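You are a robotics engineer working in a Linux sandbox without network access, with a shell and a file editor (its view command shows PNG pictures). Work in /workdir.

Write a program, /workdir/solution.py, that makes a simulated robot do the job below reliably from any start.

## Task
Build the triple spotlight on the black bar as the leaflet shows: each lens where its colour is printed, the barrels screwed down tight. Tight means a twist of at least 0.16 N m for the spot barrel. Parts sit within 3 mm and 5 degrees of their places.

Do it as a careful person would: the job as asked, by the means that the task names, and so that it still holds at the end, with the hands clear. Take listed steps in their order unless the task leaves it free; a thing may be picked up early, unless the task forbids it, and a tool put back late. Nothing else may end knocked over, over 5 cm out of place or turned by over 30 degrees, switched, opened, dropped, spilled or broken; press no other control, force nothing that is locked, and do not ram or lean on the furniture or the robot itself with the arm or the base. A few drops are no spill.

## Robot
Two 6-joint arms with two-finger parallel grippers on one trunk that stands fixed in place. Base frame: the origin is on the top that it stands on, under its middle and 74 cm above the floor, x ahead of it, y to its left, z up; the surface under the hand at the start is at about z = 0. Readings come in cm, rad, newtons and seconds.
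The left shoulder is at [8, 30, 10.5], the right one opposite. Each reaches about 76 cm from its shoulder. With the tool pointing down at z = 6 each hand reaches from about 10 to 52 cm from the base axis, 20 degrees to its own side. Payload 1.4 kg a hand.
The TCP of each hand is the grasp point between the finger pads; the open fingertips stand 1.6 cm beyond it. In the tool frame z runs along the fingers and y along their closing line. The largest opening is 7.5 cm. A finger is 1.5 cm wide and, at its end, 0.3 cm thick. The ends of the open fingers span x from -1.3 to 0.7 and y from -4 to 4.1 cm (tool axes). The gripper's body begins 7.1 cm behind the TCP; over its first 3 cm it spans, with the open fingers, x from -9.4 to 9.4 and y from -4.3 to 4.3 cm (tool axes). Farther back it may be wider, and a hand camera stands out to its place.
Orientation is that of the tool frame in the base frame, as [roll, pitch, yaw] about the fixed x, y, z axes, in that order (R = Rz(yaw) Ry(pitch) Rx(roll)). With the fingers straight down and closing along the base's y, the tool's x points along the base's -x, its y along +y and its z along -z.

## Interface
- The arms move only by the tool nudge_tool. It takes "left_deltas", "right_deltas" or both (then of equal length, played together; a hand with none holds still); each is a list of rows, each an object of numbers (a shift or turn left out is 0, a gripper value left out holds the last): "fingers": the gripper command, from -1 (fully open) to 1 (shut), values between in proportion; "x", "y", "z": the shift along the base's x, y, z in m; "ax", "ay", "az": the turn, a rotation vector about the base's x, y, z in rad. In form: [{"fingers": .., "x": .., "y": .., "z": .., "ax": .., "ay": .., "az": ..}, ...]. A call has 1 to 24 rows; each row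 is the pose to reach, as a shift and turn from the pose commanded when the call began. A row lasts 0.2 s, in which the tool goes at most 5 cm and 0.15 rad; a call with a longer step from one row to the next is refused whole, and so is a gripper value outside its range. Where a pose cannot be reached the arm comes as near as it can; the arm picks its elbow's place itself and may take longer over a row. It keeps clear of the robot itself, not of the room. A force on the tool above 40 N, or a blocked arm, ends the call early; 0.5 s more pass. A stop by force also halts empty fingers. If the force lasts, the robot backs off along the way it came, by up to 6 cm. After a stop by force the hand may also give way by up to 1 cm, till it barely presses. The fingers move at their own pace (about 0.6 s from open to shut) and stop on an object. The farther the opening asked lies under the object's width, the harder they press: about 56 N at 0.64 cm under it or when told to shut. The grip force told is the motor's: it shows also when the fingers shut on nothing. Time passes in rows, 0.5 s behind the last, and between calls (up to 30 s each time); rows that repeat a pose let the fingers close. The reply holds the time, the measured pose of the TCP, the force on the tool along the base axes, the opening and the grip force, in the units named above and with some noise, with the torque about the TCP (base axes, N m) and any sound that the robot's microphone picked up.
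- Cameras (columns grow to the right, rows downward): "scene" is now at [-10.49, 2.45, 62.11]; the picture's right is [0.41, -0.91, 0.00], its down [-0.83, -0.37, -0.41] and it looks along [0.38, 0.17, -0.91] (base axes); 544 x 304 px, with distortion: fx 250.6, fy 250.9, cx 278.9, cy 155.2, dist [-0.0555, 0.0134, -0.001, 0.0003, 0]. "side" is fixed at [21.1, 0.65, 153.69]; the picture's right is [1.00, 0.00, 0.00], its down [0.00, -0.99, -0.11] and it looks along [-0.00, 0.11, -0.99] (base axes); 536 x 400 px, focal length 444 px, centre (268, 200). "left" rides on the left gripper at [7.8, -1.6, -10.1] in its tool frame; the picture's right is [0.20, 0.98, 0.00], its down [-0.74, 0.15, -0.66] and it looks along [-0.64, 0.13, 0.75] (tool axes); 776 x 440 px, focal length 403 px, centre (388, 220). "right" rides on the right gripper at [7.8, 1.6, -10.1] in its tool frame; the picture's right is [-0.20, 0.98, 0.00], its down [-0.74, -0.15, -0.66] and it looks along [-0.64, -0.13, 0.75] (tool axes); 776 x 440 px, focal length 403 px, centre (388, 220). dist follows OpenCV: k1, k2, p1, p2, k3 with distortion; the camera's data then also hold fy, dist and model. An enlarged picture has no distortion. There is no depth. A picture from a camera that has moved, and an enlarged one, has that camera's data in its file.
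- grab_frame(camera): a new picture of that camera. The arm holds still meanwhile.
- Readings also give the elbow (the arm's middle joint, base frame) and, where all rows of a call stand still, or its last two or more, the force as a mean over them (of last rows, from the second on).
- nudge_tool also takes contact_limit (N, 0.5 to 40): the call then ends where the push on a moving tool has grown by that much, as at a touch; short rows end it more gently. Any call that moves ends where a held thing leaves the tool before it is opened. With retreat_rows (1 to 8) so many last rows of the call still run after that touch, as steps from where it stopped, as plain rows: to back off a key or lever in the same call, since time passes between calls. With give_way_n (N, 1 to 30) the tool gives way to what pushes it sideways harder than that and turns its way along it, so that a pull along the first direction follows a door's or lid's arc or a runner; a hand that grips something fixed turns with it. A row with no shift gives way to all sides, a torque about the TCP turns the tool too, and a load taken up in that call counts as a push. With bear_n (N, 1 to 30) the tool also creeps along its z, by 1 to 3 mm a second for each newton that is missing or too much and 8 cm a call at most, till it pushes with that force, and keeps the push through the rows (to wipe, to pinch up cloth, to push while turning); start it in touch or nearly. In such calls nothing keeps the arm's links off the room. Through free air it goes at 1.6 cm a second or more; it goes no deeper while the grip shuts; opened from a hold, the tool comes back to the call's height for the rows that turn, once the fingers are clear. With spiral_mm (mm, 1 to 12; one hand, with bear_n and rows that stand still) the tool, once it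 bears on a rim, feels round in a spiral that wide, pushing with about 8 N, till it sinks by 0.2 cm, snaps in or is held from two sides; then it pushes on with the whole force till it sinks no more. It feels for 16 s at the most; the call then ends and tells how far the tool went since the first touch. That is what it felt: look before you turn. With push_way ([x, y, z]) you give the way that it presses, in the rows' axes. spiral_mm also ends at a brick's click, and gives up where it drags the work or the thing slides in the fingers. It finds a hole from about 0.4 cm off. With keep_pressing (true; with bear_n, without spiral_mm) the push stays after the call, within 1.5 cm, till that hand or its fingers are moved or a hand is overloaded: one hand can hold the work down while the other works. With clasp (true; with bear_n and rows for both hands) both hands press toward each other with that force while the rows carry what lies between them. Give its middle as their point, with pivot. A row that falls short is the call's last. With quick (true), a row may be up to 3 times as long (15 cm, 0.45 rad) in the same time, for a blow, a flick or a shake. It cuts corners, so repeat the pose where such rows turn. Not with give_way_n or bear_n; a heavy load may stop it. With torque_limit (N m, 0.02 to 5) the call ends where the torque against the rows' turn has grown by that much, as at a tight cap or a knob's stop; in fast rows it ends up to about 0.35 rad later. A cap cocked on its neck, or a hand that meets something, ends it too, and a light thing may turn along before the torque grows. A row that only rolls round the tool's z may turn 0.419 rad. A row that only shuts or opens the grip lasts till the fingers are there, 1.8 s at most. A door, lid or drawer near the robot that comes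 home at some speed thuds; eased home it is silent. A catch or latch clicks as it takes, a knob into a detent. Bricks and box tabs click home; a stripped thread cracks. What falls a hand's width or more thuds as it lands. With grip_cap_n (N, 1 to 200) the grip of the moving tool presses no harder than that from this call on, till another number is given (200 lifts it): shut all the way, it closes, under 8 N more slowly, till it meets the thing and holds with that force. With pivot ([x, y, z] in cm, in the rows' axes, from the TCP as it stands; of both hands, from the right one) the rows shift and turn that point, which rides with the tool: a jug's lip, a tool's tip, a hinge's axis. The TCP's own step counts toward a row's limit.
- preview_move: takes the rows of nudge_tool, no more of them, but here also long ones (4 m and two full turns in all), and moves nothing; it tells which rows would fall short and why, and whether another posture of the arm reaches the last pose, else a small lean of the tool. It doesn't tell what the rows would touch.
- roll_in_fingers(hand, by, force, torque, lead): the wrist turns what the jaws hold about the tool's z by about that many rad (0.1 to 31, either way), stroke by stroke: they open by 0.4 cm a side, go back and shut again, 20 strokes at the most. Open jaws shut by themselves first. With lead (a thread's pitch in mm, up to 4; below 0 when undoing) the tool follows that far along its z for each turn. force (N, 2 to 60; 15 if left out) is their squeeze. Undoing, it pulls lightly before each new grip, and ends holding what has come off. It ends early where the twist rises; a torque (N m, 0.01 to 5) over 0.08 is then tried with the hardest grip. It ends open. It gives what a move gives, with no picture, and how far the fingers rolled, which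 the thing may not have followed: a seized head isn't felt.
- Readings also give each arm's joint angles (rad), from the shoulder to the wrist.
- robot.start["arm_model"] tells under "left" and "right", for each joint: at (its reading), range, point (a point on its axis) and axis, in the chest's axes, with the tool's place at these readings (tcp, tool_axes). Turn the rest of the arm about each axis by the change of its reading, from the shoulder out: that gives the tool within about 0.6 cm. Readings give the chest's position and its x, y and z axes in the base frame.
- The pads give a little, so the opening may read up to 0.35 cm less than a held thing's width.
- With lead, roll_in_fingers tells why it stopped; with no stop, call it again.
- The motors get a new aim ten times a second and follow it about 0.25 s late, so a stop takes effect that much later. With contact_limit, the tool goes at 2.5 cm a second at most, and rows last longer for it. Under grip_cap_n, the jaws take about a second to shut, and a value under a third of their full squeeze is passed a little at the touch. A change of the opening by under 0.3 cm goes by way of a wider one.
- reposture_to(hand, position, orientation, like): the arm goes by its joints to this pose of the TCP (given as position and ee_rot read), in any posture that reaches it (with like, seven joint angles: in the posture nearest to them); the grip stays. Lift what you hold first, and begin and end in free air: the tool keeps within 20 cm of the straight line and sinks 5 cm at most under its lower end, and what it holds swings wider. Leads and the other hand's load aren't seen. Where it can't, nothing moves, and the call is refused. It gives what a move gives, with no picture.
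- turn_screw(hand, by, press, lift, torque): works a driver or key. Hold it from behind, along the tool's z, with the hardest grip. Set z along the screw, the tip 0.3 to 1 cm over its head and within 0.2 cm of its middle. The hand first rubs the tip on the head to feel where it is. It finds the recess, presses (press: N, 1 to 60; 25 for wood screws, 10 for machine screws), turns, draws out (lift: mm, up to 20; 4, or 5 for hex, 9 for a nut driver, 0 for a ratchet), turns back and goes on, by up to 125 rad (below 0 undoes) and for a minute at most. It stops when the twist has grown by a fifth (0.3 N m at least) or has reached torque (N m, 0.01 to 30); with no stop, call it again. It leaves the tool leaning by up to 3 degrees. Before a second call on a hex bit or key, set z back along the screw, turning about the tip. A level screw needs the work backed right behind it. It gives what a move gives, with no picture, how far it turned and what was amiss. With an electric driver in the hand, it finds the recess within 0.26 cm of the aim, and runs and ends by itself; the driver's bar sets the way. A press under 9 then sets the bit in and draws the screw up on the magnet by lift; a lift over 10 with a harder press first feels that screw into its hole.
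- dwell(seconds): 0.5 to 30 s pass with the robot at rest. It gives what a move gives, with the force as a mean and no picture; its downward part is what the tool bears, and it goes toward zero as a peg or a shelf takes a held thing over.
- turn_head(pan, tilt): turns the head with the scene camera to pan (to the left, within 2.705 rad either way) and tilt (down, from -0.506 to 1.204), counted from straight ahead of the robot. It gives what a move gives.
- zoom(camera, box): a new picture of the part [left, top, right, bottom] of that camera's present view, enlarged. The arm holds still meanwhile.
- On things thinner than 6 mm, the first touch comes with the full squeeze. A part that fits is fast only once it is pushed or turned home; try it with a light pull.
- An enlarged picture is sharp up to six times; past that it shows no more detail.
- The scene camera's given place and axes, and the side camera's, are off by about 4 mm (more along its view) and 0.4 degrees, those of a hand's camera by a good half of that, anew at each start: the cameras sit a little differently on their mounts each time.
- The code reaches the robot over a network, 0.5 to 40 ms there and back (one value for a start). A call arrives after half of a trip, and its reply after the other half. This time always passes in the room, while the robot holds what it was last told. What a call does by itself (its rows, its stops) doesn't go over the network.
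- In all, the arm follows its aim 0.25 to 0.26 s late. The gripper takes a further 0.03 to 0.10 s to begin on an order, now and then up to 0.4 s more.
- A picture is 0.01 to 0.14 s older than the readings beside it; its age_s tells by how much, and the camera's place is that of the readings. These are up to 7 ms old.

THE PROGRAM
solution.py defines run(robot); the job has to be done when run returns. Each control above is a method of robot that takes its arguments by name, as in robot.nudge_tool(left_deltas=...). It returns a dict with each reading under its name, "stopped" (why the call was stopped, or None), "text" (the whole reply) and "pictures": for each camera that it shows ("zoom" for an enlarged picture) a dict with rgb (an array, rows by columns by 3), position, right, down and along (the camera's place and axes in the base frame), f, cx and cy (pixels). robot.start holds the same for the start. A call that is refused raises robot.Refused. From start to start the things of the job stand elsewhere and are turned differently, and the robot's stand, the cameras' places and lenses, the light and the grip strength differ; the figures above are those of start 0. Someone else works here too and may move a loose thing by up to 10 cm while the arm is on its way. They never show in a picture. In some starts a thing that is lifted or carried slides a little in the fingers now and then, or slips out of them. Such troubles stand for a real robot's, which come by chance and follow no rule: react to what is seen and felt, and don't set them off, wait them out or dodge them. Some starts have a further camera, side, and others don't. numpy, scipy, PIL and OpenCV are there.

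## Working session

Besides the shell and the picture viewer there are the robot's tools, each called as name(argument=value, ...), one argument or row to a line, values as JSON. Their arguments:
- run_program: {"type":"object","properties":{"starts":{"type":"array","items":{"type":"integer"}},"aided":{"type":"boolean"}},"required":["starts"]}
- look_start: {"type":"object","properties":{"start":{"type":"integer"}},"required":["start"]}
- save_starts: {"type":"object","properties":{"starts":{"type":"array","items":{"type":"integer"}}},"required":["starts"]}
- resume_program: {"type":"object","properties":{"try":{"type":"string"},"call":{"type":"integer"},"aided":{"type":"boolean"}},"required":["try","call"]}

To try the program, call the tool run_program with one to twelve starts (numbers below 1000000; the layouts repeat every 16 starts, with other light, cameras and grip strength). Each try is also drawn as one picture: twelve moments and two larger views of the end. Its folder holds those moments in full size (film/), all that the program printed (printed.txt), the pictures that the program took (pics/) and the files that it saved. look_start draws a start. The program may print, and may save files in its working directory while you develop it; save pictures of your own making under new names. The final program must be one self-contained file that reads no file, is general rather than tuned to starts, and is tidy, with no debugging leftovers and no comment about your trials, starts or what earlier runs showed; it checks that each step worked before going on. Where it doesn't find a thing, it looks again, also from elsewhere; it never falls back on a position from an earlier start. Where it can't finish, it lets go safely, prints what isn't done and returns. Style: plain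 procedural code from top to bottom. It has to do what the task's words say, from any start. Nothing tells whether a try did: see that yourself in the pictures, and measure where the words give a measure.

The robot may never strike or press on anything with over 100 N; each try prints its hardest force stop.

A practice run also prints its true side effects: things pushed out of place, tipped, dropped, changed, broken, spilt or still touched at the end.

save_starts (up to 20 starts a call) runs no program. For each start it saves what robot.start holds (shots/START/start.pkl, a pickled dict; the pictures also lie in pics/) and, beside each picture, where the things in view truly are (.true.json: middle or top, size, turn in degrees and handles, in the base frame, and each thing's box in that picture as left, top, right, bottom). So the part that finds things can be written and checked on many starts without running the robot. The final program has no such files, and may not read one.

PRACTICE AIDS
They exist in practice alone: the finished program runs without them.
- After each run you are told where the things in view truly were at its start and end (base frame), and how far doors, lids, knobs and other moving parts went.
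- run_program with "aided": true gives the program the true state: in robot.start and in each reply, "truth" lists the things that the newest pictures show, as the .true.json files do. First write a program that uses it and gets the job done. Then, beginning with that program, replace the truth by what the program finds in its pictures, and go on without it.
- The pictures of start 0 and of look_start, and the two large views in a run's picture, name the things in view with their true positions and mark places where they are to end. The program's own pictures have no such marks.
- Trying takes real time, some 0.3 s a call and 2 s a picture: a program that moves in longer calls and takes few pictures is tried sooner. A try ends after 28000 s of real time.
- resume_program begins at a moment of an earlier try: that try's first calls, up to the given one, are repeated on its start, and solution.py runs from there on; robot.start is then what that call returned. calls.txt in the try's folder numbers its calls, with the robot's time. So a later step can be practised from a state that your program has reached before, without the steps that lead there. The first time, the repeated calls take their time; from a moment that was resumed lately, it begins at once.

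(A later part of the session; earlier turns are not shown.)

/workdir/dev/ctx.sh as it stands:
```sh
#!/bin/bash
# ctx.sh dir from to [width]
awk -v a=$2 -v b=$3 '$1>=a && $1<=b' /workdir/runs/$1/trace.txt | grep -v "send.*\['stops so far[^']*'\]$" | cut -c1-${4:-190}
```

run_program(
  starts=[64,66,68,70,71,72,73,74,75,76,77,78],
  aided=true,
)

```text
start 64: the program ran to its end; ended at 1972 s after 1041 calls; force stops 0; side effects: none; picture: runs/024_start64/film.png
truly, at the start (base frame, cm): ceiling bar middle [19.3, 4.7, 1.7], turned -72.0 degrees; heat sink middle [21.3, 26.6, 1.8], turned 123.0 degrees; led module middle [38.0, 10.1, 0.6], turned 9.0 degrees; reflector cup middle [16.0, 60.3, 1.2], turned 44.0 degrees; amber lens middle [33.3, 2.7, 0.6], turned 124.0 degrees; heat sink middle [15.4, 44.1, 1.8], turned 149.0 degrees; led module middle [38.4, 33.1, 0.6], turned 156.0 degrees; reflector cup middle [32.0, 58.9, 1.2], turned 44.0 degrees; white lens middle [33.1, -32.8, 0.6], turned 10.0 degrees; heat sink middle [32.2, 48.1, 1.8], turned -61.0 degrees; led module middle [46.6, 54.0, 0.6], turned 130.0 degrees; reflector cup middle [40.0, 23.6, 1.2], turned 110.0 degrees; blue lens middle [39.0, -18.4, 0.6], turned -171.0 degrees; spot barrel middle [4.8, -12.8, 3.5], turned -66.0 degrees; spot barrel middle [16.8, -20.5, 3.5], turned -125.0 degrees; spot barrel middle [43.1, -2.9, 3.5], turned -85.0 degrees
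truly, at the end (base frame, cm): ceiling bar middle [19.3, 4.7, 1.7], turned -72.0 degrees; heat sink middle [22.4, -4.8, 4.2], turned 108.0 degrees; led module middle [22.4, -4.8, 5.8], turned -72.0 degrees; reflector cup middle [19.3, 4.7, 7.1], turned -107.0 degrees; amber lens middle [16.2, 14.4, 8.4], turned 140.0 degrees; heat sink middle [16.2, 14.2, 4.2], turned 107.0 degrees; led module middle [16.2, 14.3, 5.8], turned 108.0 degrees; reflector cup middle [16.2, 14.3, 7.1], turned -21.0 degrees; white lens middle [19.4, 4.7, 8.4], turned 39.0 degrees; heat sink middle [19.3, 4.7, 4.2], turned 107.0 degrees; led module middle [19.3, 4.8, 5.8], turned 106.0 degrees; reflector cup middle [22.4, -4.7, 7.1], turned 36.0 degrees; blue lens middle [22.5, -4.7, 8.4], turned -147.0 degrees; spot barrel middle [19.3, 4.7, 5.9], turned -73.0 degrees; spot barrel middle [22.3, -4.9, 5.9], turned -101.0 degrees; spot barrel middle [16.3, 14.2, 5.9], turned -40.0 degrees
Looking again, as a sink would not go into its seat.
Looking again, as a sink is no longer where it was.
Looking again, as no sink is to be seen.
Looking again, as a sink is no longer where it was.
The spotlight is built and its barrels are tight.

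start 66: the program ran to its end; ended at 1469 s after 829 calls; force stops 0; side effects: none; picture: runs/024_start66/film.png
truly, at the start (base frame, cm): ceiling bar middle [38.9, 0.9, 1.7], turned 67.0 degrees; heat sink middle [25.1, 34.8, 1.8], turned 173.0 degrees; led module middle [46.4, 41.6, 0.6], turned 156.0 degrees; reflector cup middle [34.5, 47.2, 1.2], turned 93.0 degrees; amber lens middle [29.7, -25.5, 0.6], turned 163.0 degrees; heat sink middle [17.9, 34.4, 1.8], turned 153.0 degrees; led module middle [35.0, 39.6, 0.6], turned -14.0 degrees; reflector cup middle [34.7, 25.2, 1.2], turned -96.0 degrees; white lens middle [21.5, -24.6, 0.6], turned 24.0 degrees; heat sink middle [26.1, 43.4, 1.8], turned -49.0 degrees; led module middle [17.1, 16.7, 0.6], turned -167.0 degrees; reflector cup middle [43.5, 22.8, 1.2], turned 164.0 degrees; blue lens middle [45.2, -23.4, 0.6], turned 59.0 degrees; spot barrel middle [41.3, -31.1, 3.5], turned 173.0 degrees; spot barrel middle [14.9, -12.3, 3.5], turned 96.0 degrees; spot barrel middle [47.1, -47.6, 3.5], turned -21.0 degrees
truly, at the end (base frame, cm): ceiling bar middle [38.9, 0.9, 1.7], turned 67.0 degrees; led module middle [42.8, 10.0, 5.8], turned 67.0 degrees; reflector cup middle [42.8, 10.0, 7.1], turned -53.0 degrees; amber lens middle [34.9, -8.4, 8.4], turned 146.0 degrees; led module middle [39.0, 0.9, 5.8], turned 67.0 degrees; reflector cup middle [38.9, 0.8, 7.1], turned -19.0 degrees; white lens middle [38.9, 0.8, 8.4], turned -11.0 degrees; heat sink middle [38.9, 0.9, 4.2], turned -113.0 degrees; led module middle [35.0, -8.4, 5.8], turned -112.0 degrees; reflector cup middle [34.9, -8.4, 7.1], turned 162.0 degrees; blue lens middle [42.7, 10.0, 8.4], turned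 -114.0 degrees; spot barrel middle [34.9, -8.3, 5.9], turned 157.0 degrees; spot barrel middle [42.8, 10.1, 5.9], turned 154.0 degrees; spot barrel middle [38.9, 0.9, 5.9], turned -9.0 degrees; strip pack middle [21.5, 78.5, 0.8], turned 3.0 degrees
Looking again, as a sink slipped out of the left hand.
A lens does not sit as it should and is taken again.
The spotlight is built and its barrels are tight.

start 68: the program ran to its end; ended at 1567 s after 862 calls; force stops 0; side effects: none; picture: runs/024_start68/film.png
truly, at the start (base frame, cm): ceiling bar middle [33.8, -17.4, 1.7], turned -93.0 degrees; heat sink middle [43.1, 11.0, 1.8], turned 95.0 degrees; led module middle [22.8, -2.5, 0.6], turned 17.0 degrees; reflector cup middle [20.1, -13.8, 1.2], turned -3.0 degrees; amber lens middle [34.7, -45.6, 0.6], turned -158.0 degrees; heat sink middle [49.8, 16.7, 1.8], turned -77.0 degrees; led module middle [5.4, 15.0, 0.6], turned 12.0 degrees; reflector cup middle [33.6, 22.3, 1.2], turned -114.0 degrees; white lens middle [52.2, -46.3, 0.6], turned 67.0 degrees; heat sink middle [35.8, 13.4, 1.8], turned 14.0 degrees; led module middle [41.1, 2.7, 0.6], turned -54.0 degrees; reflector cup middle [14.3, 13.7, 1.2], turned -157.0 degrees; blue lens middle [12.5, -16.5, 0.6], turned 86.0 degrees; spot barrel middle [45.7, -13.5, 3.5], turned 94.0 degrees; spot barrel middle [29.9, -58.6, 3.5], turned -1.0 degrees; spot barrel middle [44.5, -33.5, 3.5], turned -17.0 degrees
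truly, at the end (base frame, cm): ceiling bar middle [33.8, -17.4, 1.7], turned -93.0 degrees; heat sink middle [33.3, -27.3, 4.2], turned -94.0 degrees; led module middle [33.8, -17.5, 5.8], turned 87.0 degrees; reflector cup middle [33.2, -27.3, 7.1], turned -49.0 degrees; amber lens middle [34.3, -7.5, 8.4], turned -107.0 degrees; heat sink middle [34.4, -7.4, 4.2], turned 87.0 degrees; led module middle [34.3, -7.4, 5.8], turned -94.0 degrees; reflector cup middle [34.3, -7.4, 7.1], turned -137.0 degrees; white lens middle [33.7, -17.5, 8.4], turned 120.0 degrees; heat sink middle [33.8, -17.4, 4.2], turned -93.0 degrees; led module middle [33.2, -27.3, 5.8], turned 86.0 degrees; reflector cup middle [33.8, -17.5, 7.1], turned -169.0 degrees; blue lens middle [33.1, -27.4, 8.4], turned 84.0 degrees; spot barrel middle [34.4, -7.4, 5.9], turned 101.0 degrees; spot barrel middle [33.2, -27.4, 5.9], turned 51.0 degrees; spot barrel middle [33.8, -17.4, 5.9], turned -17.0 degrees
Looking again, as a led was lost from sight.
Looking again, as the fingers do not get to a led.
The spotlight is built and its barrels are tight.

start 70: the program ran to its end; ended at 1381 s after 774 calls; force stops 0; side effects: none; picture: runs/024_start70/film.png
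truly, at the start (base frame, cm): ceiling bar middle [31.5, -6.5, 1.7], turned -90.0 degrees; heat sink middle [47.9, 29.6, 1.8], turned -146.0 degrees; led module middle [19.2, -13.1, 0.6], turned 128.0 degrees; reflector cup middle [25.3, 44.0, 1.2], turned 74.0 degrees; amber lens middle [16.9, -22.1, 0.6], turned 2.0 degrees; heat sink middle [19.6, -3.9, 1.8], turned 161.0 degrees; led module middle [42.4, 1.0, 0.6], turned 0.0 degrees; reflector cup middle [27.8, 17.8, 1.2], turned -165.0 degrees; white lens middle [39.5, -40.6, 0.6], turned -40.0 degrees; heat sink middle [28.1, 25.4, 1.8], turned 160.0 degrees; led module middle [14.3, 15.2, 0.6], turned 17.0 degrees; reflector cup middle [16.6, 27.6, 1.2], turned -133.0 degrees; blue lens middle [30.1, -40.1, 0.6], turned -145.0 degrees; spot barrel middle [41.7, -9.9, 3.5], turned -107.0 degrees; spot barrel middle [32.3, -30.0, 3.5], turned -27.0 degrees; spot barrel middle [40.7, -27.4, 3.5], turned 1.0 degrees
truly, at the end (base frame, cm): ceiling bar middle [31.5, -6.5, 1.7], turned -90.0 degrees; heat sink middle [31.5, -6.5, 4.2], turned 89.0 degrees; led module middle [31.5, -16.4, 5.8], turned 90.0 degrees; reflector cup middle [31.4, 3.4, 7.1], turned 90.0 degrees; amber lens middle [31.5, 3.4, 8.4], turned -177.0 degrees; heat sink middle [31.4, -16.5, 4.2], turned 90.0 degrees; led module middle [31.5, 3.5, 5.8], turned 90.0 degrees; reflector cup middle [31.4, -6.5, 7.1], turned -171.0 degrees; white lens middle [31.5, -6.5, 8.4], turned -55.0 degrees; heat sink middle [31.5, 3.5, 4.2], turned 89.0 degrees; led module middle [31.4, -6.5, 5.8], turned 90.0 degrees; reflector cup middle [31.4, -16.5, 7.1], turned -163.0 degrees; blue lens middle [31.4, -16.5, 8.4], turned -99.0 degrees; spot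 barrel middle [31.5, -6.5, 5.9], turned -167.0 degrees; spot barrel middle [31.5, -16.5, 5.9], turned -20.0 degrees; spot barrel middle [31.5, 3.5, 5.9], turned 15.0 degrees
Looking again, as a barrel is no longer where it was.
The spotlight is built and its barrels are tight.

start 71: the program ran to its end; ended at 2527 s after 1485 calls; force stops 0; side effects: none; picture: runs/024_start71/film.png
truly, at the start (base frame, cm): ceiling bar middle [36.9, -1.4, 1.7], turned -105.0 degrees; heat sink middle [21.6, 52.1, 1.8], turned -162.0 degrees; led module middle [19.0, 17.1, 0.6], turned 42.0 degrees; reflector cup middle [41.9, 27.8, 1.2], turned 135.0 degrees; amber lens middle [20.1, -22.9, 0.6], turned 85.0 degrees; heat sink middle [21.6, 42.9, 1.8], turned -163.0 degrees; led module middle [40.5, 50.6, 0.6], turned 140.0 degrees; reflector cup middle [37.8, 41.6, 1.2], turned -93.0 degrees; white lens middle [36.7, -39.1, 0.6], turned 98.0 degrees; heat sink middle [26.6, 34.1, 1.8], turned 137.0 degrees; led module middle [46.6, 38.9, 0.6], turned -139.0 degrees; reflector cup middle [23.7, 24.2, 1.2], turned 1.0 degrees; blue lens middle [46.8, -32.1, 0.6], turned 79.0 degrees; spot barrel middle [21.5, 6.5, 3.5], turned -12.0 degrees; spot barrel middle [33.2, -30.1, 3.5], turned -131.0 degrees; spot barrel middle [21.8, -44.4, 3.5], turned 0.0 degrees
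truly, at the end (base frame, cm): ceiling bar middle [36.9, -1.4, 1.7], turned -105.0 degrees; heat sink middle [34.3, -11.0, 4.2], turned -105.0 degrees; led module middle [34.4, -11.0, 5.8], turned -105.0 degrees; reflector cup middle [39.6, 8.1, 7.1], turned -16.0 degrees; amber lens middle [39.5, 8.1, 8.4], turned -18.0 degrees; heat sink middle [36.9, -1.4, 4.2], turned 75.0 degrees; led module middle [39.5, 8.1, 5.8], turned 75.0 degrees; reflector cup middle [36.9, -1.4, 7.1], turned 126.0 degrees; white lens middle [36.9, -1.4, 8.4], turned 69.0 degrees; heat sink middle [39.5, 8.2, 4.2], turned 75.0 degrees; led module middle [37.0, -1.3, 5.8], turned -105.0 degrees; reflector cup middle [34.3, -11.1, 7.1], turned -95.0 degrees; blue lens middle [34.3, -11.1, 8.4], turned -134.0 degrees; spot barrel middle [26.5, 13.8, 2.8], turned -160.0 degrees; spot barrel middle [36.9, -1.4, 5.9], turned -94.0 degrees; spot barrel middle [34.3, -11.0, 5.9], turned 59.0 degrees
Looking again, as a led was lost from sight.
Looking again, as the left hand is held up short of its place.
Looking again, as a sighting does not fit the left arm's readings.
Looking again, as the left hand is held up short of its place.
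Looking again, as a barrel would not go onto its thread.
Looking again, as a barrel does not show in the fingers.
Looking again, as the left hand is held up short of its place.
Looking again, as a barrel is no longer where it was.
Looking again, as no barrel is to be seen.
Looking again, as no barrel is to be seen.
Looking again, as a barrel is no longer where it was.
Looking again, as a barrel is no longer where it was.
Looking again, as a barrel is no longer where it was.
Looking again, as a barrel is no longer where it was.
Looking again, as a barrel is no longer where it was.
Not done: barrel at seat 3, tightening at seat 3

start 72: the program ran to its end; ended at 1579 s after 877 calls; force stops 0; side effects: none; picture: runs/024_start72/film.png
truly, at the start (base frame, cm): ceiling bar middle [31.6, -12.9, 1.7], turned 96.0 degrees; heat sink middle [20.4, 19.7, 1.8], turned 165.0 degrees; led module middle [46.5, -0.4, 0.6], turned 159.0 degrees; reflector cup middle [23.6, 32.6, 1.2], turned -100.0 degrees; amber lens middle [33.6, -35.1, 0.6], turned 118.0 degrees; heat sink middle [30.0, 24.6, 1.8], turned 111.0 degrees; led module middle [47.7, 40.8, 0.6], turned 96.0 degrees; reflector cup middle [16.0, 2.1, 1.2], turned 137.0 degrees; white lens middle [29.3, -48.1, 0.6], turned 26.0 degrees; heat sink middle [38.3, 26.5, 1.8], turned -77.0 degrees; led module middle [45.1, 20.9, 0.6], turned -89.0 degrees; reflector cup middle [30.5, 14.5, 1.2], turned -79.0 degrees; blue lens middle [16.4, -17.0, 0.6], turned 33.0 degrees; spot barrel middle [43.1, -29.0, 3.5], turned -170.0 degrees; spot barrel middle [44.8, -19.1, 3.5], turned 109.0 degrees; spot barrel middle [55.1, -38.7, 3.5], turned -53.0 degrees
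truly, at the end (base frame, cm): ceiling bar middle [31.6, -13.1, 1.7], turned 96.0 degrees; heat sink middle [32.6, -23.0, 4.2], turned -84.0 degrees; led module middle [32.6, -23.0, 5.8], turned 96.0 degrees; reflector cup middle [30.6, -3.1, 7.1], turned 52.0 degrees; amber lens middle [32.5, -23.1, 8.4], turned 169.0 degrees; heat sink middle [31.7, -13.0, 4.2], turned -84.0 degrees; led module middle [31.6, -13.1, 5.8], turned 96.0 degrees; reflector cup middle [32.5, -23.1, 7.1], turned 76.0 degrees; white lens middle [31.6, -13.1, 8.4], turned 93.0 degrees; heat sink middle [30.6, -3.1, 4.2], turned -84.0 degrees; led module middle [30.6, -3.1, 5.8], turned 97.0 degrees; reflector cup middle [31.6, -13.1, 7.1], turned -109.0 degrees; blue lens middle [30.7, -3.1, 8.4], turned -159.0 degrees; spot barrel middle [31.6, -13.1, 5.9], turned -173.0 degrees; spot barrel middle [32.7, -23.0, 5.9], turned 124.0 degrees; spot barrel middle [30.6, -3.1, 5.9], turned -62.0 degrees
Looking again, as the fingers do not get to a sink.
Looking again, as the fingers do not get to a barrel.
The spotlight is built and its barrels are tight.

start 73: the program ran to its end; ended at 1736 s after 996 calls; force stops 0; side effects: none; picture: runs/024_start73/film.png
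truly, at the start (base frame, cm): ceiling bar middle [33.2, 6.1, 1.7], turned 90.0 degrees; heat sink middle [13.3, 10.8, 1.8], turned -142.0 degrees; led module middle [42.4, 35.0, 0.6], turned -67.0 degrees; reflector cup middle [19.3, 19.5, 1.2], turned 18.0 degrees; amber lens middle [43.7, -11.9, 0.6], turned -137.0 degrees; heat sink middle [19.4, 52.1, 1.8], turned 160.0 degrees; led module middle [34.3, 46.4, 0.6], turned 169.0 degrees; reflector cup middle [19.3, 33.3, 1.2], turned -142.0 degrees; white lens middle [39.3, -46.7, 0.6], turned -99.0 degrees; heat sink middle [22.4, 7.5, 1.8], turned 4.0 degrees; led module middle [51.2, 41.2, 0.6], turned -107.0 degrees; reflector cup middle [63.0, 32.1, 1.2], turned 144.0 degrees; blue lens middle [20.9, -16.8, 0.6], turned 111.0 degrees; spot barrel middle [10.6, -4.4, 3.5], turned 28.0 degrees; spot barrel middle [44.6, -36.3, 3.5], turned -141.0 degrees; spot barrel middle [20.6, -41.0, 3.5], turned -60.0 degrees
truly, at the end (base frame, cm): ceiling bar middle [33.2, 6.1, 1.7], turned 91.0 degrees; heat sink middle [33.4, -3.9, 4.2], turned 91.0 degrees; led module middle [33.1, 16.0, 5.8], turned -90.0 degrees; reflector cup middle [33.2, 6.0, 7.1], turned 4.0 degrees; amber lens middle [33.3, -3.9, 8.4], turned -103.0 degrees; heat sink middle [33.3, 6.1, 4.2], turned 91.0 degrees; led module middle [33.4, -3.8, 5.8], turned -89.0 degrees; reflector cup middle [33.2, 16.0, 7.1], turned 135.0 degrees; white lens middle [33.2, 5.9, 8.4], turned -46.0 degrees; heat sink middle [33.1, 16.1, 4.2], turned 91.0 degrees; led module middle [33.2, 6.0, 5.8], turned 91.0 degrees; reflector cup middle [33.3, -3.9, 7.1], turned 67.0 degrees; blue lens middle [33.2, 15.9, 8.4], turned 163.0 degrees; spot barrel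 middle [33.1, 16.1, 5.9], turned 103.0 degrees; spot barrel middle [33.2, 6.1, 5.9], turned -116.0 degrees; spot barrel middle [33.3, -3.9, 5.9], turned -69.0 degrees
Looking again, as a sink slipped out of the left hand.
Looking again, as the left hand is held up short of its place.
Looking again, as the left hand is held up short of its place.
Looking again, as the left hand is held up short of its place.
Looking again, as the fingers do not get to a lens.
The spotlight is built and its barrels are tight.

start 74: the program ran to its end; ended at 1560 s after 887 calls; force stops 0; side effects: none; picture: runs/024_start74/film.png
truly, at the start (base frame, cm): ceiling bar middle [31.8, -4.7, 1.7], turned -92.0 degrees; heat sink middle [44.5, 38.1, 1.8], turned 170.0 degrees; led module middle [19.1, -5.1, 0.6], turned -11.0 degrees; reflector cup middle [37.1, 17.7, 1.2], turned -121.0 degrees; amber lens middle [31.6, -60.3, 0.6], turned 20.0 degrees; heat sink middle [53.7, 14.2, 1.8], turned 73.0 degrees; led module middle [9.4, 16.5, 0.6], turned -68.0 degrees; reflector cup middle [45.0, -3.3, 1.2], turned -80.0 degrees; white lens middle [16.1, -16.3, 0.6], turned 14.0 degrees; heat sink middle [50.6, 30.8, 1.8], turned -46.0 degrees; led module middle [12.2, 39.2, 0.6], turned 126.0 degrees; reflector cup middle [21.8, 27.8, 1.2], turned -132.0 degrees; blue lens middle [33.7, -38.2, 0.6], turned -63.0 degrees; spot barrel middle [43.8, -28.0, 3.5], turned -62.0 degrees; spot barrel middle [40.8, -58.4, 3.5], turned 1.0 degrees; spot barrel middle [42.3, -18.6, 3.5], turned -152.0 degrees
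truly, at the end (base frame, cm): ceiling bar middle [31.7, -4.8, 1.7], turned -92.0 degrees; heat sink middle [32.1, 5.2, 4.2], turned 88.0 degrees; led module middle [31.2, -14.7, 5.8], turned -92.0 degrees; reflector cup middle [31.9, -4.7, 7.1], turned 111.0 degrees; amber lens middle [32.2, 5.3, 8.4], turned 51.0 degrees; heat sink middle [31.3, -14.7, 4.2], turned 88.0 degrees; led module middle [32.2, 5.3, 5.8], turned -92.0 degrees; reflector cup middle [31.3, -14.6, 7.1], turned 122.0 degrees; white lens middle [31.9, -4.7, 8.4], turned -8.0 degrees; heat sink middle [31.7, -4.8, 4.2], turned -92.0 degrees; led module middle [31.8, -4.7, 5.8], turned 88.0 degrees; reflector cup middle [32.2, 5.3, 7.1], turned -110.0 degrees; blue lens middle [31.3, -14.6, 8.4], turned -18.0 degrees; spot barrel middle [32.1, 5.2, 5.9], turned -39.0 degrees; spot barrel middle [31.7, -4.8, 5.9], turned 101.0 degrees; spot barrel middle [31.3, -14.7, 5.9], turned 137.0 degrees
Looking again, as a sink was lost from sight.
Looking again, as the left hand is held up short of its place.
Looking again, as the fingers do not get to a cup.
The spotlight is built and its barrels are tight.

start 75: the program ran to its end; ended at 662 s after 461 calls; force stops 0; side effects: none; picture: runs/024_start75/film.png
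truly, at the start (base frame, cm): ceiling bar middle [22.4, -11.0, 1.7], turned -83.0 degrees; heat sink middle [35.5, -0.7, 1.8], turned 163.0 degrees; led module middle [11.0, 12.1, 0.6], turned 126.0 degrees; reflector cup middle [10.3, 4.2, 1.2], turned 125.0 degrees; amber lens middle [0.9, -19.5, 0.6], turned 1.0 degrees; heat sink middle [-4.1, 22.2, 1.8], turned -32.0 degrees; led module middle [24.9, 43.4, 0.6], turned -116.0 degrees; reflector cup middle [31.5, 11.9, 1.2], turned -84.0 degrees; white lens middle [25.5, -52.9, 0.6], turned 24.0 degrees; heat sink middle [26.9, 34.4, 1.8], turned -130.0 degrees; led module middle [28.5, 24.2, 0.6], turned 96.0 degrees; reflector cup middle [22.7, 17.2, 1.2], turned 36.0 degrees; blue lens middle [36.3, -15.7, 0.6], turned 91.0 degrees; spot barrel middle [35.1, -28.3, 3.5], turned 31.0 degrees; spot barrel middle [41.6, -48.4, 3.5], turned 31.0 degrees; spot barrel middle [8.7, -44.8, 3.5], turned -135.0 degrees
truly, at the end (base frame, cm): ceiling bar middle [22.4, -11.0, 1.7], turned -83.0 degrees; heat sink middle [23.6, -21.0, 4.2], turned 97.0 degrees; led module middle [11.0, 12.1, 0.6], turned 126.0 degrees; reflector cup middle [10.3, 4.2, 1.2], turned 125.0 degrees; amber lens middle [0.9, -19.5, 0.6], turned 1.0 degrees; heat sink middle [-4.1, 22.2, 1.8], turned -32.0 degrees; led module middle [24.9, 43.4, 0.6], turned -116.0 degrees; reflector cup middle [31.5, 11.9, 1.2], turned -84.0 degrees; white lens middle [25.5, -52.9, 0.6], turned 24.0 degrees; heat sink middle [21.1, -1.1, 4.2], turned 97.0 degrees; led module middle [28.5, 24.2, 0.6], turned 96.0 degrees; reflector cup middle [22.7, 17.2, 1.2], turned 36.0 degrees; blue lens middle [36.3, -15.7, 0.6], turned 91.0 degrees; spot barrel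 middle [35.1, -28.3, 3.5], turned 31.0 degrees; spot barrel middle [41.6, -48.4, 3.5], turned 31.0 degrees; spot barrel middle [8.7, -44.8, 3.5], turned -135.0 degrees
Looking again, as a sink was lost from sight.
Looking again, as a sink would not go into its seat.
Looking again, as a sink is no longer where it was.
Looking again, as a sink is no longer where it was.
Looking again, as a sink is no longer where it was.
Looking again, as a sink is no longer where it was.
Looking again, as a sink is no longer where it was.
Looking again, as a sink is no longer where it was.
Looking again, as a sink is no longer where it was.
Not done: sink at seat 2, led at seat 1, led at seat 2, led at seat 3, cup at seat 1, cup at seat 2, cup at seat 3, lens at seat 1, lens at seat 2, lens at seat 3, barrel at seat 1, barrel at seat 2, barrel at seat 3, tightening at seat 1, tightening at seat 2, tightening at seat 3

start 76: the program ran to its end; ended at 1388 s after 772 calls; force stops 0; side effects: none; picture: runs/024_start76/film.png
truly, at the start (base frame, cm): ceiling bar middle [30.2, 3.6, 1.7], turned -83.0 degrees; heat sink middle [40.5, 43.6, 1.8], turned -80.0 degrees; led module middle [9.2, 15.4, 0.6], turned -141.0 degrees; reflector cup middle [37.9, 32.5, 1.2], turned 90.0 degrees; amber lens middle [37.0, -31.2, 0.6], turned -106.0 degrees; heat sink middle [55.7, 38.7, 1.8], turned -114.0 degrees; led module middle [15.2, 55.6, 0.6], turned 97.0 degrees; reflector cup middle [41.6, 10.5, 1.2], turned 171.0 degrees; white lens middle [44.4, -15.2, 0.6], turned 159.0 degrees; heat sink middle [30.5, 26.8, 1.8], turned -53.0 degrees; led module middle [26.4, 40.4, 0.6], turned -100.0 degrees; reflector cup middle [40.7, 23.9, 1.2], turned -164.0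 degrees; blue lens middle [41.6, -5.2, 0.6], turned -25.0 degrees; spot barrel middle [52.9, -26.4, 3.5], turned -3.0 degrees; spot barrel middle [27.2, -21.7, 3.5], turned -154.0 degrees; spot barrel middle [12.8, -4.0, 3.5], turned 9.0 degrees
truly, at the end (base frame, cm): ceiling bar middle [30.1, 3.5, 1.7], turned -84.0 degrees; heat sink middle [29.0, 13.5, 4.2], turned -83.0 degrees; led module middle [31.2, -6.3, 5.8], turned 96.0 degrees; reflector cup middle [28.9, 13.4, 7.1], turned 55.0 degrees; amber lens middle [28.9, 13.3, 8.4], turned -63.0 degrees; heat sink middle [31.2, -6.4, 4.2], turned 97.0 degrees; led module middle [30.1, 3.6, 5.8], turned 96.0 degrees; reflector cup middle [30.0, 3.5, 7.1], turned -85.0 degrees; white lens middle [30.1, 3.4, 8.4], turned -21.0 degrees; heat sink middle [30.1, 3.6, 4.2], turned -84.0 degrees; led module middle [28.9, 13.4, 5.8], turned -83.0 degrees; reflector cup middle [31.2, -6.3, 7.1], turned 141.0 degrees; blue lens middle [31.2, -6.4, 8.4], turned 14.0 degrees; spot barrel middle [30.1, 3.5, 5.9], turned 11.0 degrees; spot barrel middle [31.2, -6.4, 5.9], turned -160.0 degrees; spot barrel middle [29.0, 13.5, 5.9], turned 69.0 degrees
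Looking again, as the left hand is held up short of its place.
The spotlight is built and its barrels are tight.

start 77: the program ran to its end; ended at 1523 s after 850 calls; force stops 0; side effects: none; picture: runs/024_start77/film.png
truly, at the start (base frame, cm): ceiling bar middle [33.6, -18.8, 1.7], turned -90.0 degrees; heat sink middle [32.4, 15.2, 1.8], turned 96.0 degrees; led module middle [43.1, -7.5, 0.6], turned -139.0 degrees; reflector cup middle [17.6, 23.8, 1.2], turned 13.0 degrees; amber lens middle [14.7, -34.3, 0.6], turned -80.0 degrees; heat sink middle [38.9, 5.3, 1.8], turned 22.0 degrees; led module middle [22.1, -12.4, 0.6], turned -109.0 degrees; reflector cup middle [23.1, -3.5, 1.2], turned -87.0 degrees; white lens middle [24.2, -55.3, 0.6], turned -115.0 degrees; heat sink middle [12.5, 8.7, 1.8], turned 82.0 degrees; led module middle [51.7, 13.3, 0.6], turned -2.0 degrees; reflector cup middle [32.8, 23.3, 1.2], turned 28.0 degrees; blue lens middle [37.7, -56.9, 0.6], turned -100.0 degrees; spot barrel middle [35.4, -42.6, 3.5], turned 51.0 degrees; spot barrel middle [15.2, -49.5, 3.5], turned -87.0 degrees; spot barrel middle [43.6, -25.6, 3.5], turned -91.0 degrees
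truly, at the end (base frame, cm): ceiling bar middle [33.5, -18.8, 1.7], turned -90.0 degrees; heat sink middle [33.5, -8.8, 4.2], turned 90.0 degrees; led module middle [33.4, -18.7, 5.8], turned 90.0 degrees; reflector cup middle [33.5, -8.8, 7.1], turned -167.0 degrees; amber lens middle [33.4, -8.8, 8.4], turned -50.0 degrees; heat sink middle [33.5, -28.7, 4.2], turned -90.0 degrees; led module middle [33.5, -28.7, 5.8], turned -90.0 degrees; reflector cup middle [33.4, -18.7, 7.1], turned -126.0 degrees; white lens middle [33.3, -18.7, 8.4], turned -42.0 degrees; heat sink middle [33.5, -18.8, 4.2], turned 90.0 degrees; led module middle [33.5, -8.7, 5.8], turned -90.0 degrees; reflector cup middle [33.5, -28.8, 7.1], turned -106.0 degrees; blue lens middle [33.4, -28.8, 8.4], turned -55.0 degrees; spot barrel middle [33.6, -28.8, 5.9], turned 74.0 degrees; spot barrel middle [33.5, -18.8, 5.9], turned -10.0 degrees; spot barrel middle [33.5, -8.8, 5.9], turned -76.0 degrees
Looking again, as the fingers do not get to a sink.
Looking again, as the right arm was stopped: stopped in row 5 (right hand): the arm was blocked (forearm on something outside); the commanded pose is now the measured one.
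The spotlight is built and its barrels are tight.

start 78: the program ran to its end; ended at 1985 s after 1167 calls; force stops 0; side effects: none; picture: runs/024_start78/film.png
truly, at the start (base frame, cm): ceiling bar middle [29.6, -17.1, 1.7], turned 91.0 degrees; heat sink middle [43.8, -1.7, 1.8], turned -177.0 degrees; led module middle [10.5, 3.7, 0.6], turned 29.0 degrees; reflector cup middle [32.0, 14.1, 1.2], turned -135.0 degrees; amber lens middle [26.9, -41.4, 0.6], turned 139.0 degrees; heat sink middle [44.4, 37.8, 1.8], turned -109.0 degrees; led module middle [24.7, 9.0, 0.6], turned -97.0 degrees; reflector cup middle [46.3, 26.9, 1.2], turned 150.0 degrees; white lens middle [48.0, -44.7, 0.6], turned 157.0 degrees; heat sink middle [36.6, 28.6, 1.8], turned -134.0 degrees; led module middle [16.9, 16.6, 0.6], turned 58.0 degrees; reflector cup middle [21.2, 30.4, 1.2], turned -21.0 degrees; blue lens middle [21.6, -54.1, 0.6], turned -10.0 degrees; spot barrel middle [44.7, -54.4, 3.5], turned -21.0 degrees; spot barrel middle [53.7, -34.9, 3.5], turned 1.0 degrees; spot barrel middle [6.9, -14.2, 3.5], turned -48.0 degrees
truly, at the end (base frame, cm): ceiling bar middle [29.5, -17.1, 1.7], turned 90.0 degrees; heat sink middle [29.5, -17.1, 4.2], turned -90.0 degrees; led module middle [29.5, -27.0, 5.8], turned -90.0 degrees; reflector cup middle [29.5, -27.0, 7.1], turned 166.0 degrees; amber lens middle [29.4, -27.0, 8.4], turned 176.0 degrees; heat sink middle [29.5, -27.1, 4.2], turned 90.0 degrees; led module middle [29.5, -17.2, 5.8], turned -90.0 degrees; reflector cup middle [29.5, -17.2, 7.1], turned 97.0 degrees; white lens middle [29.5, -17.3, 8.4], turned -158.0 degrees; heat sink middle [29.6, -7.1, 4.2],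 turned -89.0 degrees; led module middle [29.6, -7.1, 5.8], turned 90.0 degrees; reflector cup middle [29.6, -7.0, 7.1], turned 99.0 degrees; blue lens middle [29.6, -7.1, 8.4], turned 86.0 degrees; spot barrel middle [29.5, -17.1, 5.9], turned 19.0 degrees; spot barrel middle [29.5, -27.1, 5.9], turned 25.0 degrees; spot barrel middle [29.6, -7.1, 5.9], turned 64.0 degrees
Looking again, as a sink was lost from sight.
Looking again, as the fingers do not get to a sink.
Looking again, as the right hand is held up short of its place.
Looking again, as the fingers do not get to a cup.
Looking again, as the right hand is held up short of its place.
Looking again, as the fingers do not get to a cup.
Looking again, as the right hand is held up short of its place.
Looking again, as the right hand is held up short of its place.
The spotlight is built and its barrels are tight.
```

```bash
cd /workdir; (for s in 71 75 64 78 73 74; do OMP_NUM_THREADS=1 python3 dev/replay.py runs/024_start$s; done > /tmp/r24.log 2>&1 &); grep -n '!!' runs/024_start*/trace.txt | grep -v "!! pick_up the left hand\|!! pick_up the right hand\|!! mount" | sed 's#runs/024_start##; s#/trace.txt:[0-9]*:##' | cut -c1-130; dev/ctx.sh 024_start75 36 215 170
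```

```text
64 183   !! approach a sink is no longer where it was []
64 389   !! approach a sink is no longer where it was []
68 186   !! pick_up a led was lost from sight []
68 262   !! pick_up the fingers do not get to a led []
70 520   !! approach a barrel is no longer where it was []
71 174   !! pick_up a led was lost from sight []
71 525    !! sight_part a sighting does not fit the left arm's readings [lens 0.99,lens 0.99]
71 525   !! approach a sighting does not fit the left arm's readings []
71 930    !! measure a barrel does not show in the fingers [barrel 0.44,barrel 0.49,barrel 0.47]
711029   !! approach a barrel is no longer where it was []
711350   !! approach a barrel is no longer where it was []
711381   !! approach a barrel is no longer where it was []
711412   !! approach a barrel is no longer where it was []
711444   !! approach a barrel is no longer where it was []
711476   !! approach a barrel is no longer where it was []
72 121   !! pick_up the fingers do not get to a sink []
72 717   !! pick_up the fingers do not get to a barrel []
73 542   !! pick_up the fingers do not get to a lens []
74  77   !! pick_up a sink was lost from sight []
74 401   !! pick_up the fingers do not get to a cup []
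75  82   !! pick_up a sink was lost from sight []
75 252   !! approach a sink is no longer where it was []
75 285   !! approach a sink is no longer where it was []
75 318   !! approach a sink is no longer where it was []
75 351   !! approach a sink is no longer where it was []
75 384   !! approach a sink is no longer where it was []
75 417   !! approach a sink is no longer where it was []
75 450   !! approach a sink is no longer where it was []
77  91   !! pick_up the fingers do not get to a sink []
77 470   !! pick_up the right arm was stopped: stopped in row 5 (right hand): the arm was blocked (forearm on something outside); 
78  44   !! pick_up a sink was lost from sight []
78 123   !! pick_up the fingers do not get to a sink []
78 432   !! pick_up the fingers do not get to a cup []
78 555   !! pick_up the fingers do not get to a cup []
  39  survey [bar 0.97] ['blue', 'white', 'amber'] [ 224.6 -113.    -0.     0.     0.    97.2] [('barrel', 35, -28), ('barrel', 8, -45), ('sink', -4, 22), ('barrel', 42, 
  39  approach left ('sink', None) at [26.7 34.2] seat 2 spot None cost 0.2 tilt 0 head 0.26->4.19  t=21 real=54
  42   sight_part True [sink 0.88,sink 0.88] change [ 0.5 -1.6  0.  -0.   0.  -1.2] bias [ 1.5 -0.2  0.  -0.5]
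  42  approach True
  42  pick_up 
  44   sight_part True [sink 0.87,sink 0.86] change [ 0.4  1.   0.   0.  -0.   0.7] bias [ 1.   1.9 -0.  -0.9]
  46   sight_part True [sink 0.88,sink 0.87] change [ 1.8 -0.7 -0.   0.   0.  -0.2] bias [ 1.   1.2 -0.  -0.5]
  47   grip True 4.1
  48  mount 
  51   measure [sink 0.80,bar 0.93] rel [ 6.6  0.1 40.   0.8 -1.9  1.2] inhand [-0.1  0.2 -0.8  0.2  0.1  0.1] bar [ 3.5 -2.7] bias [ 1.6 -1.1  1.1 -1.7]
  53   measure [sink 0.77,bar 0.93] rel [ 0.6  4.4 24.6  0.1 -0.2  0.3] inhand [-0.1  0.1  0.3  0.1 -0.1 -0. ] bar [-0.5  1. ] bias [ 1.5 -1.   1.  -1.6]
  55   measure [sink 0.87,bar 0.97] rel [-0.3  1.3 13.2  0.3 -0.1  0. ] inhand [ 0.4  0.  -0.4  0.3 -0.2 -0.2] bar [-0.2 -0.2] bias [ 1.5 -1.1  1.1 -1.8]
  57   measure [sink 0.87,bar 0.97] rel [ 2.   1.9 14.5 -0.1 -0.2  0.4] inhand [ 0.  -0.1 -0.  -0.  -0.   0.1] bar [0.4 0.3] bias [ 1.3 -0.9  1.  -1.7]
  59   measure [sink 0.86,bar 0.96] rel [ 0.4  0.6 14.1  0.5  0.2  0.1] inhand [-0.2 -0.   0.2 -0.1  0.1 -0.1] bar [-0.1 -0.4] bias [ 1.6 -1.1  1.  -1.6]
  60   sink_by 1.06 went 1.09 F [-0.7, -1.2, 0.4]
  61   measure [sink 0.89,bar 0.93] rel [ 0.6 -0.4  3.4  0.   0.  -0. ] inhand [-0.  -0.1  0.  -0.3  0.1  0.1] bar [-0.4  0.2] bias [ 1.7 -1.2  1.1 -1.3]
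  62   sink_by 0.74 went 0.35 F [-1.2, -1.6, 7.1]
  63   measure [sink 0.88,bar 0.95] rel [ 0.7 -0.5 -0.2 -0.3 -0.1 -0.2] inhand [ 0.1 -0.1 -0.1 -0.2 -0.  -0. ] bar [ 0.1 -0.1] bias [ 1.6 -1.2  1.  -1.3]
  67   inspect [bar 0.83,sink 0.94,bar 0.86,sink 0.94] [ 0.1 -0.4  0.3 -0.7 -0.7 -0.1] bias [ 1.7 -1.5  1.  -2.8]
  67  approach right ('sink', None) at [35.2 -0.8] seat 0 spot None cost 0.7 tilt 0 head 2.23->7.33  t=79 real=135
  75   sight_part True [sink 0.71,sink 0.73] change [ 9.8  1.6  0.   0.  -0.   0.3] bias [-5.5 -3.3  0.   2.7]
  75  approach False
  75  approach right ('sink', None) at [36.3 -3.4] seat 0 spot None cost 1.5 tilt -0.2 head 2.36->7.59  t=106 real=166
  78   sight_part True [sink 0.57,sink 0.62] change [  0.4 -13.3   0.    0.    0.   -1.8] bias [-9.8  4.1  0.5  2.7]
  78  approach True
  78  pick_up 
  80   sight_part True [sink 0.52,sink 0.55] change [-8.6 12.  -0.   0.  -0.  10. ] bias [-10.3   5.4   0.6  12.7]
  82   sight_part False [sink 0.25,sink 0.22] change [-0. -0.  0. -0.  0.  0.] bias [-10.3   5.4   0.6  12.7]
  82   !! pick_up a sink was lost from sight []
  82  withdraw 
  89  survey 
 112  survey [bar 0.93] ['blue', 'white', 'amber'] [ 224.6 -113.    -0.     0.     0.    97.2] [('barrel', 35, -28), ('sink', -4, 22), ('barrel', 42, -48), ('lens', 1, -2
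 112  approach right ('sink', None) at [35.1 -0.8] seat 0 spot None cost 1.9 tilt -0.2 head 1.83->6.94  t=137 real=231
 117   sight_part True [sink 0.62,sink 0.78] change [ 13.9 -27.1   0.   -0.    0.   -5.7] bias [-4.5  1.7  0.3 -2.3]
 117  approach False
 117  approach left ('sink', None) at [35.8 -3.8] seat 1 spot None cost 1.2 tilt 0 head 4.19->9.42  t=165 real=252
 125   sight_part True [sink 0.90,sink 0.89] change [-11.6  25.1   0.   -0.    0.    4.6] bias [-1.4 -2.5  1.1  1.5]
 125  approach False
 125  approach right ('sink', None) at [35.6 -1. ] seat 0 spot None cost 2.4 tilt -0.2 head 1.96->7.07  t=194 real=282
 133   sight_part True [sink 0.73,sink 0.73] change [  9.1 -23.1  -0.    0.    0.   -3. ] bias [-2.5  0.   0.2  2.4]
 133  approach True
 133  pick_up 
 135   sight_part True [sink 0.85,sink 0.85] change [-3.4  8.3 -0.   0.  -0.  -1.1] bias [-1.3 -1.6  0.2  0.1]
 137   sight_part True [sink 0.93,sink 0.94] change [-0.3  1.7 -0.  -0.   0.   0.4] bias [-0.8 -1.3  0.2 -1.1]
 138   grip True 4.14
 139  mount 
 142   measure [sink 0.72,bar 0.75] rel [-12.4   1.2  40.1   2.6   3.9   1.9] inhand [ 1.  -0.2  0.1 -0.5  0.3  0.6] bar [-9.8  0.8] bias [ 1.3 -5.4  1.7 -6.4]
 144   measure [sink 0.73,bar 0.77] rel [ 0.2  1.  20.1  0.7 -0.5  0.1] inhand [ 0.1  0.2 -0.3 -0.  -0.5  0.1] bar [0.2 0.2] bias [ 1.4 -5.9  1.3 -7.2]
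 146   measure [sink 0.90,bar 0.82] rel [-1.3 -0.  12.6  1.8  1.3 -0.7] inhand [-0.5  0.1  0.4  0.6  0.8 -1.1] bar [ 0.6 -0.5] bias [ 1.6 -6.8  1.5 -8.4]
 148   measure [sink 0.90,bar 0.88] rel [-0.4 -1.3 13.4  0.4  0.3 -0.4] inhand [ 0.1  0.   0.2  0.2 -0.1 -0.2] bar [ 0.1 -0. ] bias [ 1.8 -6.8  1.5 -8.9]
 150   measure [sink 0.90,bar 0.93] rel [-1.4 -0.9 12.5 -0.1 -0.1  0.3] inhand [ 0.   0.  -0.1  0.  -0.1  0.1] bar [ 0.  -0.3] bias [ 1.9 -6.8  1.5 -9. ]
 152   measure [sink 0.90,bar 0.91] rel [-0.6  0.1 14.1  0.2  0.2 -0.1] inhand [-0.   0.  -0.   0.   0.1  0. ] bar [-0.   0.1] bias [ 1.8 -6.8  1.5 -8.7]
 153   sink_by 1.06 went 0.68 F [2.6, 0.6, 6.9]
 154   measure [sink 0.91,bar 0.90] rel [-0.2 -0.7  7.6  0.3 -0.2 -0.2] inhand [-0.   0.  -0.1  0.   0.  -0. ] bar [ 0.  -0.3] bias [ 1.5 -6.7  1.4 -8.7]
 156   send right {'bear_n': 8, 'spiral_mm': 3, 'push_way': [0, 0, -1]} F [2.5, 3.3, 10.7] M [0.2, 0.04, -0.05]  ['the right tool went since the first touch: [0.01, -0.01
 157   measure [sink 0.89,bar 0.91] rel [ 0.2 -1.6  7.6 -1.4 -0.8 -0.1] inhand [-0.1  0.  -0.   0.   0.1  0. ] bar [ 0.3 -1.3] bias [ 1.3 -6.6  1.8 -8.3]
 161   measure [sink 0.90,bar 0.90] rel [ 0.1  1.9 11.1  0.2  0.3  0.1] inhand [-0.  -0.   0.   0.   0.1 -0. ] bar [-0.3  1.7] bias [ 1.9 -6.7  1.5 -8.7]
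 163   measure [sink 0.88,bar 0.93] rel [ 0.1 -1.4 12.9 -0.   0.2  0.3] inhand [ 0.1  0.1  0.1  0.2 -0.1  0.1] bar [ 0.1 -0.1] bias [ 1.9 -6.8  1.5 -9.1]
 165   measure [sink 0.90,bar 0.92] rel [-0.6 -0.7 13.1 -0.4 -0.3 -0.3] inhand [-0.1  0.  -0.  -0.   0.1 -0. ] bar [-0.5  0.2] bias [ 1.6 -6.3  1.4 -8.5]
 167   measure [sink 0.90,bar 0.88] rel [-0.1 -0.8 12.7  0.7  0.1  0.2] inhand [ 0.   0.   0.1  0.1 -0.1 -0.1] bar [ 0.1 -0.3] bias [ 1.7 -6.9  1.4 -9.1]
 168   sink_by 0.92 went 0.56 F [1.3, 0.2, 6.1]
 169   measure [sink 0.89,bar 0.90] rel [-0.2 -0.6  7.7  0.6 -0.2  0.3] inhand [ 0.   0.  -0.  -0.1 -0.1  0.1] bar [0.4 0. ] bias [ 1.5 -6.7  1.4 -8.5]
 171   send right {'bear_n': 8, 'spiral_mm': 3, 'push_way': [0, 0, -1]} F [2.1, 2.2, 11.1] M [0.25, 0.04, -0.05]  ['the right tool went since the first touch: [0.01, -0.0
 172   measure [sink 0.89,bar 0.92] rel [ 0.3 -1.5  7.6 -1.  -0.7  0.1] inhand [-0.   0.   0.   0.1  0.1 -0.1] bar [-0. -1.] bias [ 1.3 -6.6  1.7 -8.5]
 176   measure [sink 0.90,bar 0.90] rel [ 0.4  0.7 11.3  0.4  0.4  0.2] inhand [-0.   0.1  0.   0.2  0.1 -0. ] bar [0.  1.2] bias [ 1.7 -6.8  1.4 -9. ]
 178   measure [sink 0.89,bar 0.92] rel [-0.6  0.3 14.   0.   0.1  0.1] inhand [ 0.1 -0.1  0.1  0.  -0.  -0.2] bar [-0.  -0.1] bias [ 1.8 -6.8  1.5 -9.1]
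 179   sink_by 1.05 went 0.67 F [1.2, -0.7, 7.6]
 180   measure [sink 0.90,bar 0.89] rel [-0.4 -0.4  7.6 -0.  -0.3  0.1] inhand [-0.1  0.1 -0.2  0.   0.   0.1] bar [-0.1 -0.3] bias [ 1.5 -6.7  1.4 -8.9]
 182   send right {'bear_n': 8, 'spiral_mm': 3, 'push_way': [0, 0, -1]} F [3.9, 2.8, 9.5] M [0.2, 0.08, -0.02]  ['the right tool went since the first touch: [0.03, -0.02,
 183   measure [sink 0.91,bar 0.93] rel [ 0.  -1.2  7.5 -1.5 -1.   0.2] inhand [-0.1  0.1 -0.1  0.2  0.1  0. ] bar [ 0.1 -1.5] bias [ 1.2 -6.6  1.7 -8.5]
 185   !! mount a sink would not go into its seat []
 185  withdraw 
 190  survey 
 213  survey [bar 0.94] ['blue', 'white', 'amber'] [ 224.5 -113.1   -0.     0.     0.    97.2] [('barrel', 35, -28), ('barrel', 8, -45), ('sink', -4, 22), ('barrel', 42, 
 213  set_down 
```

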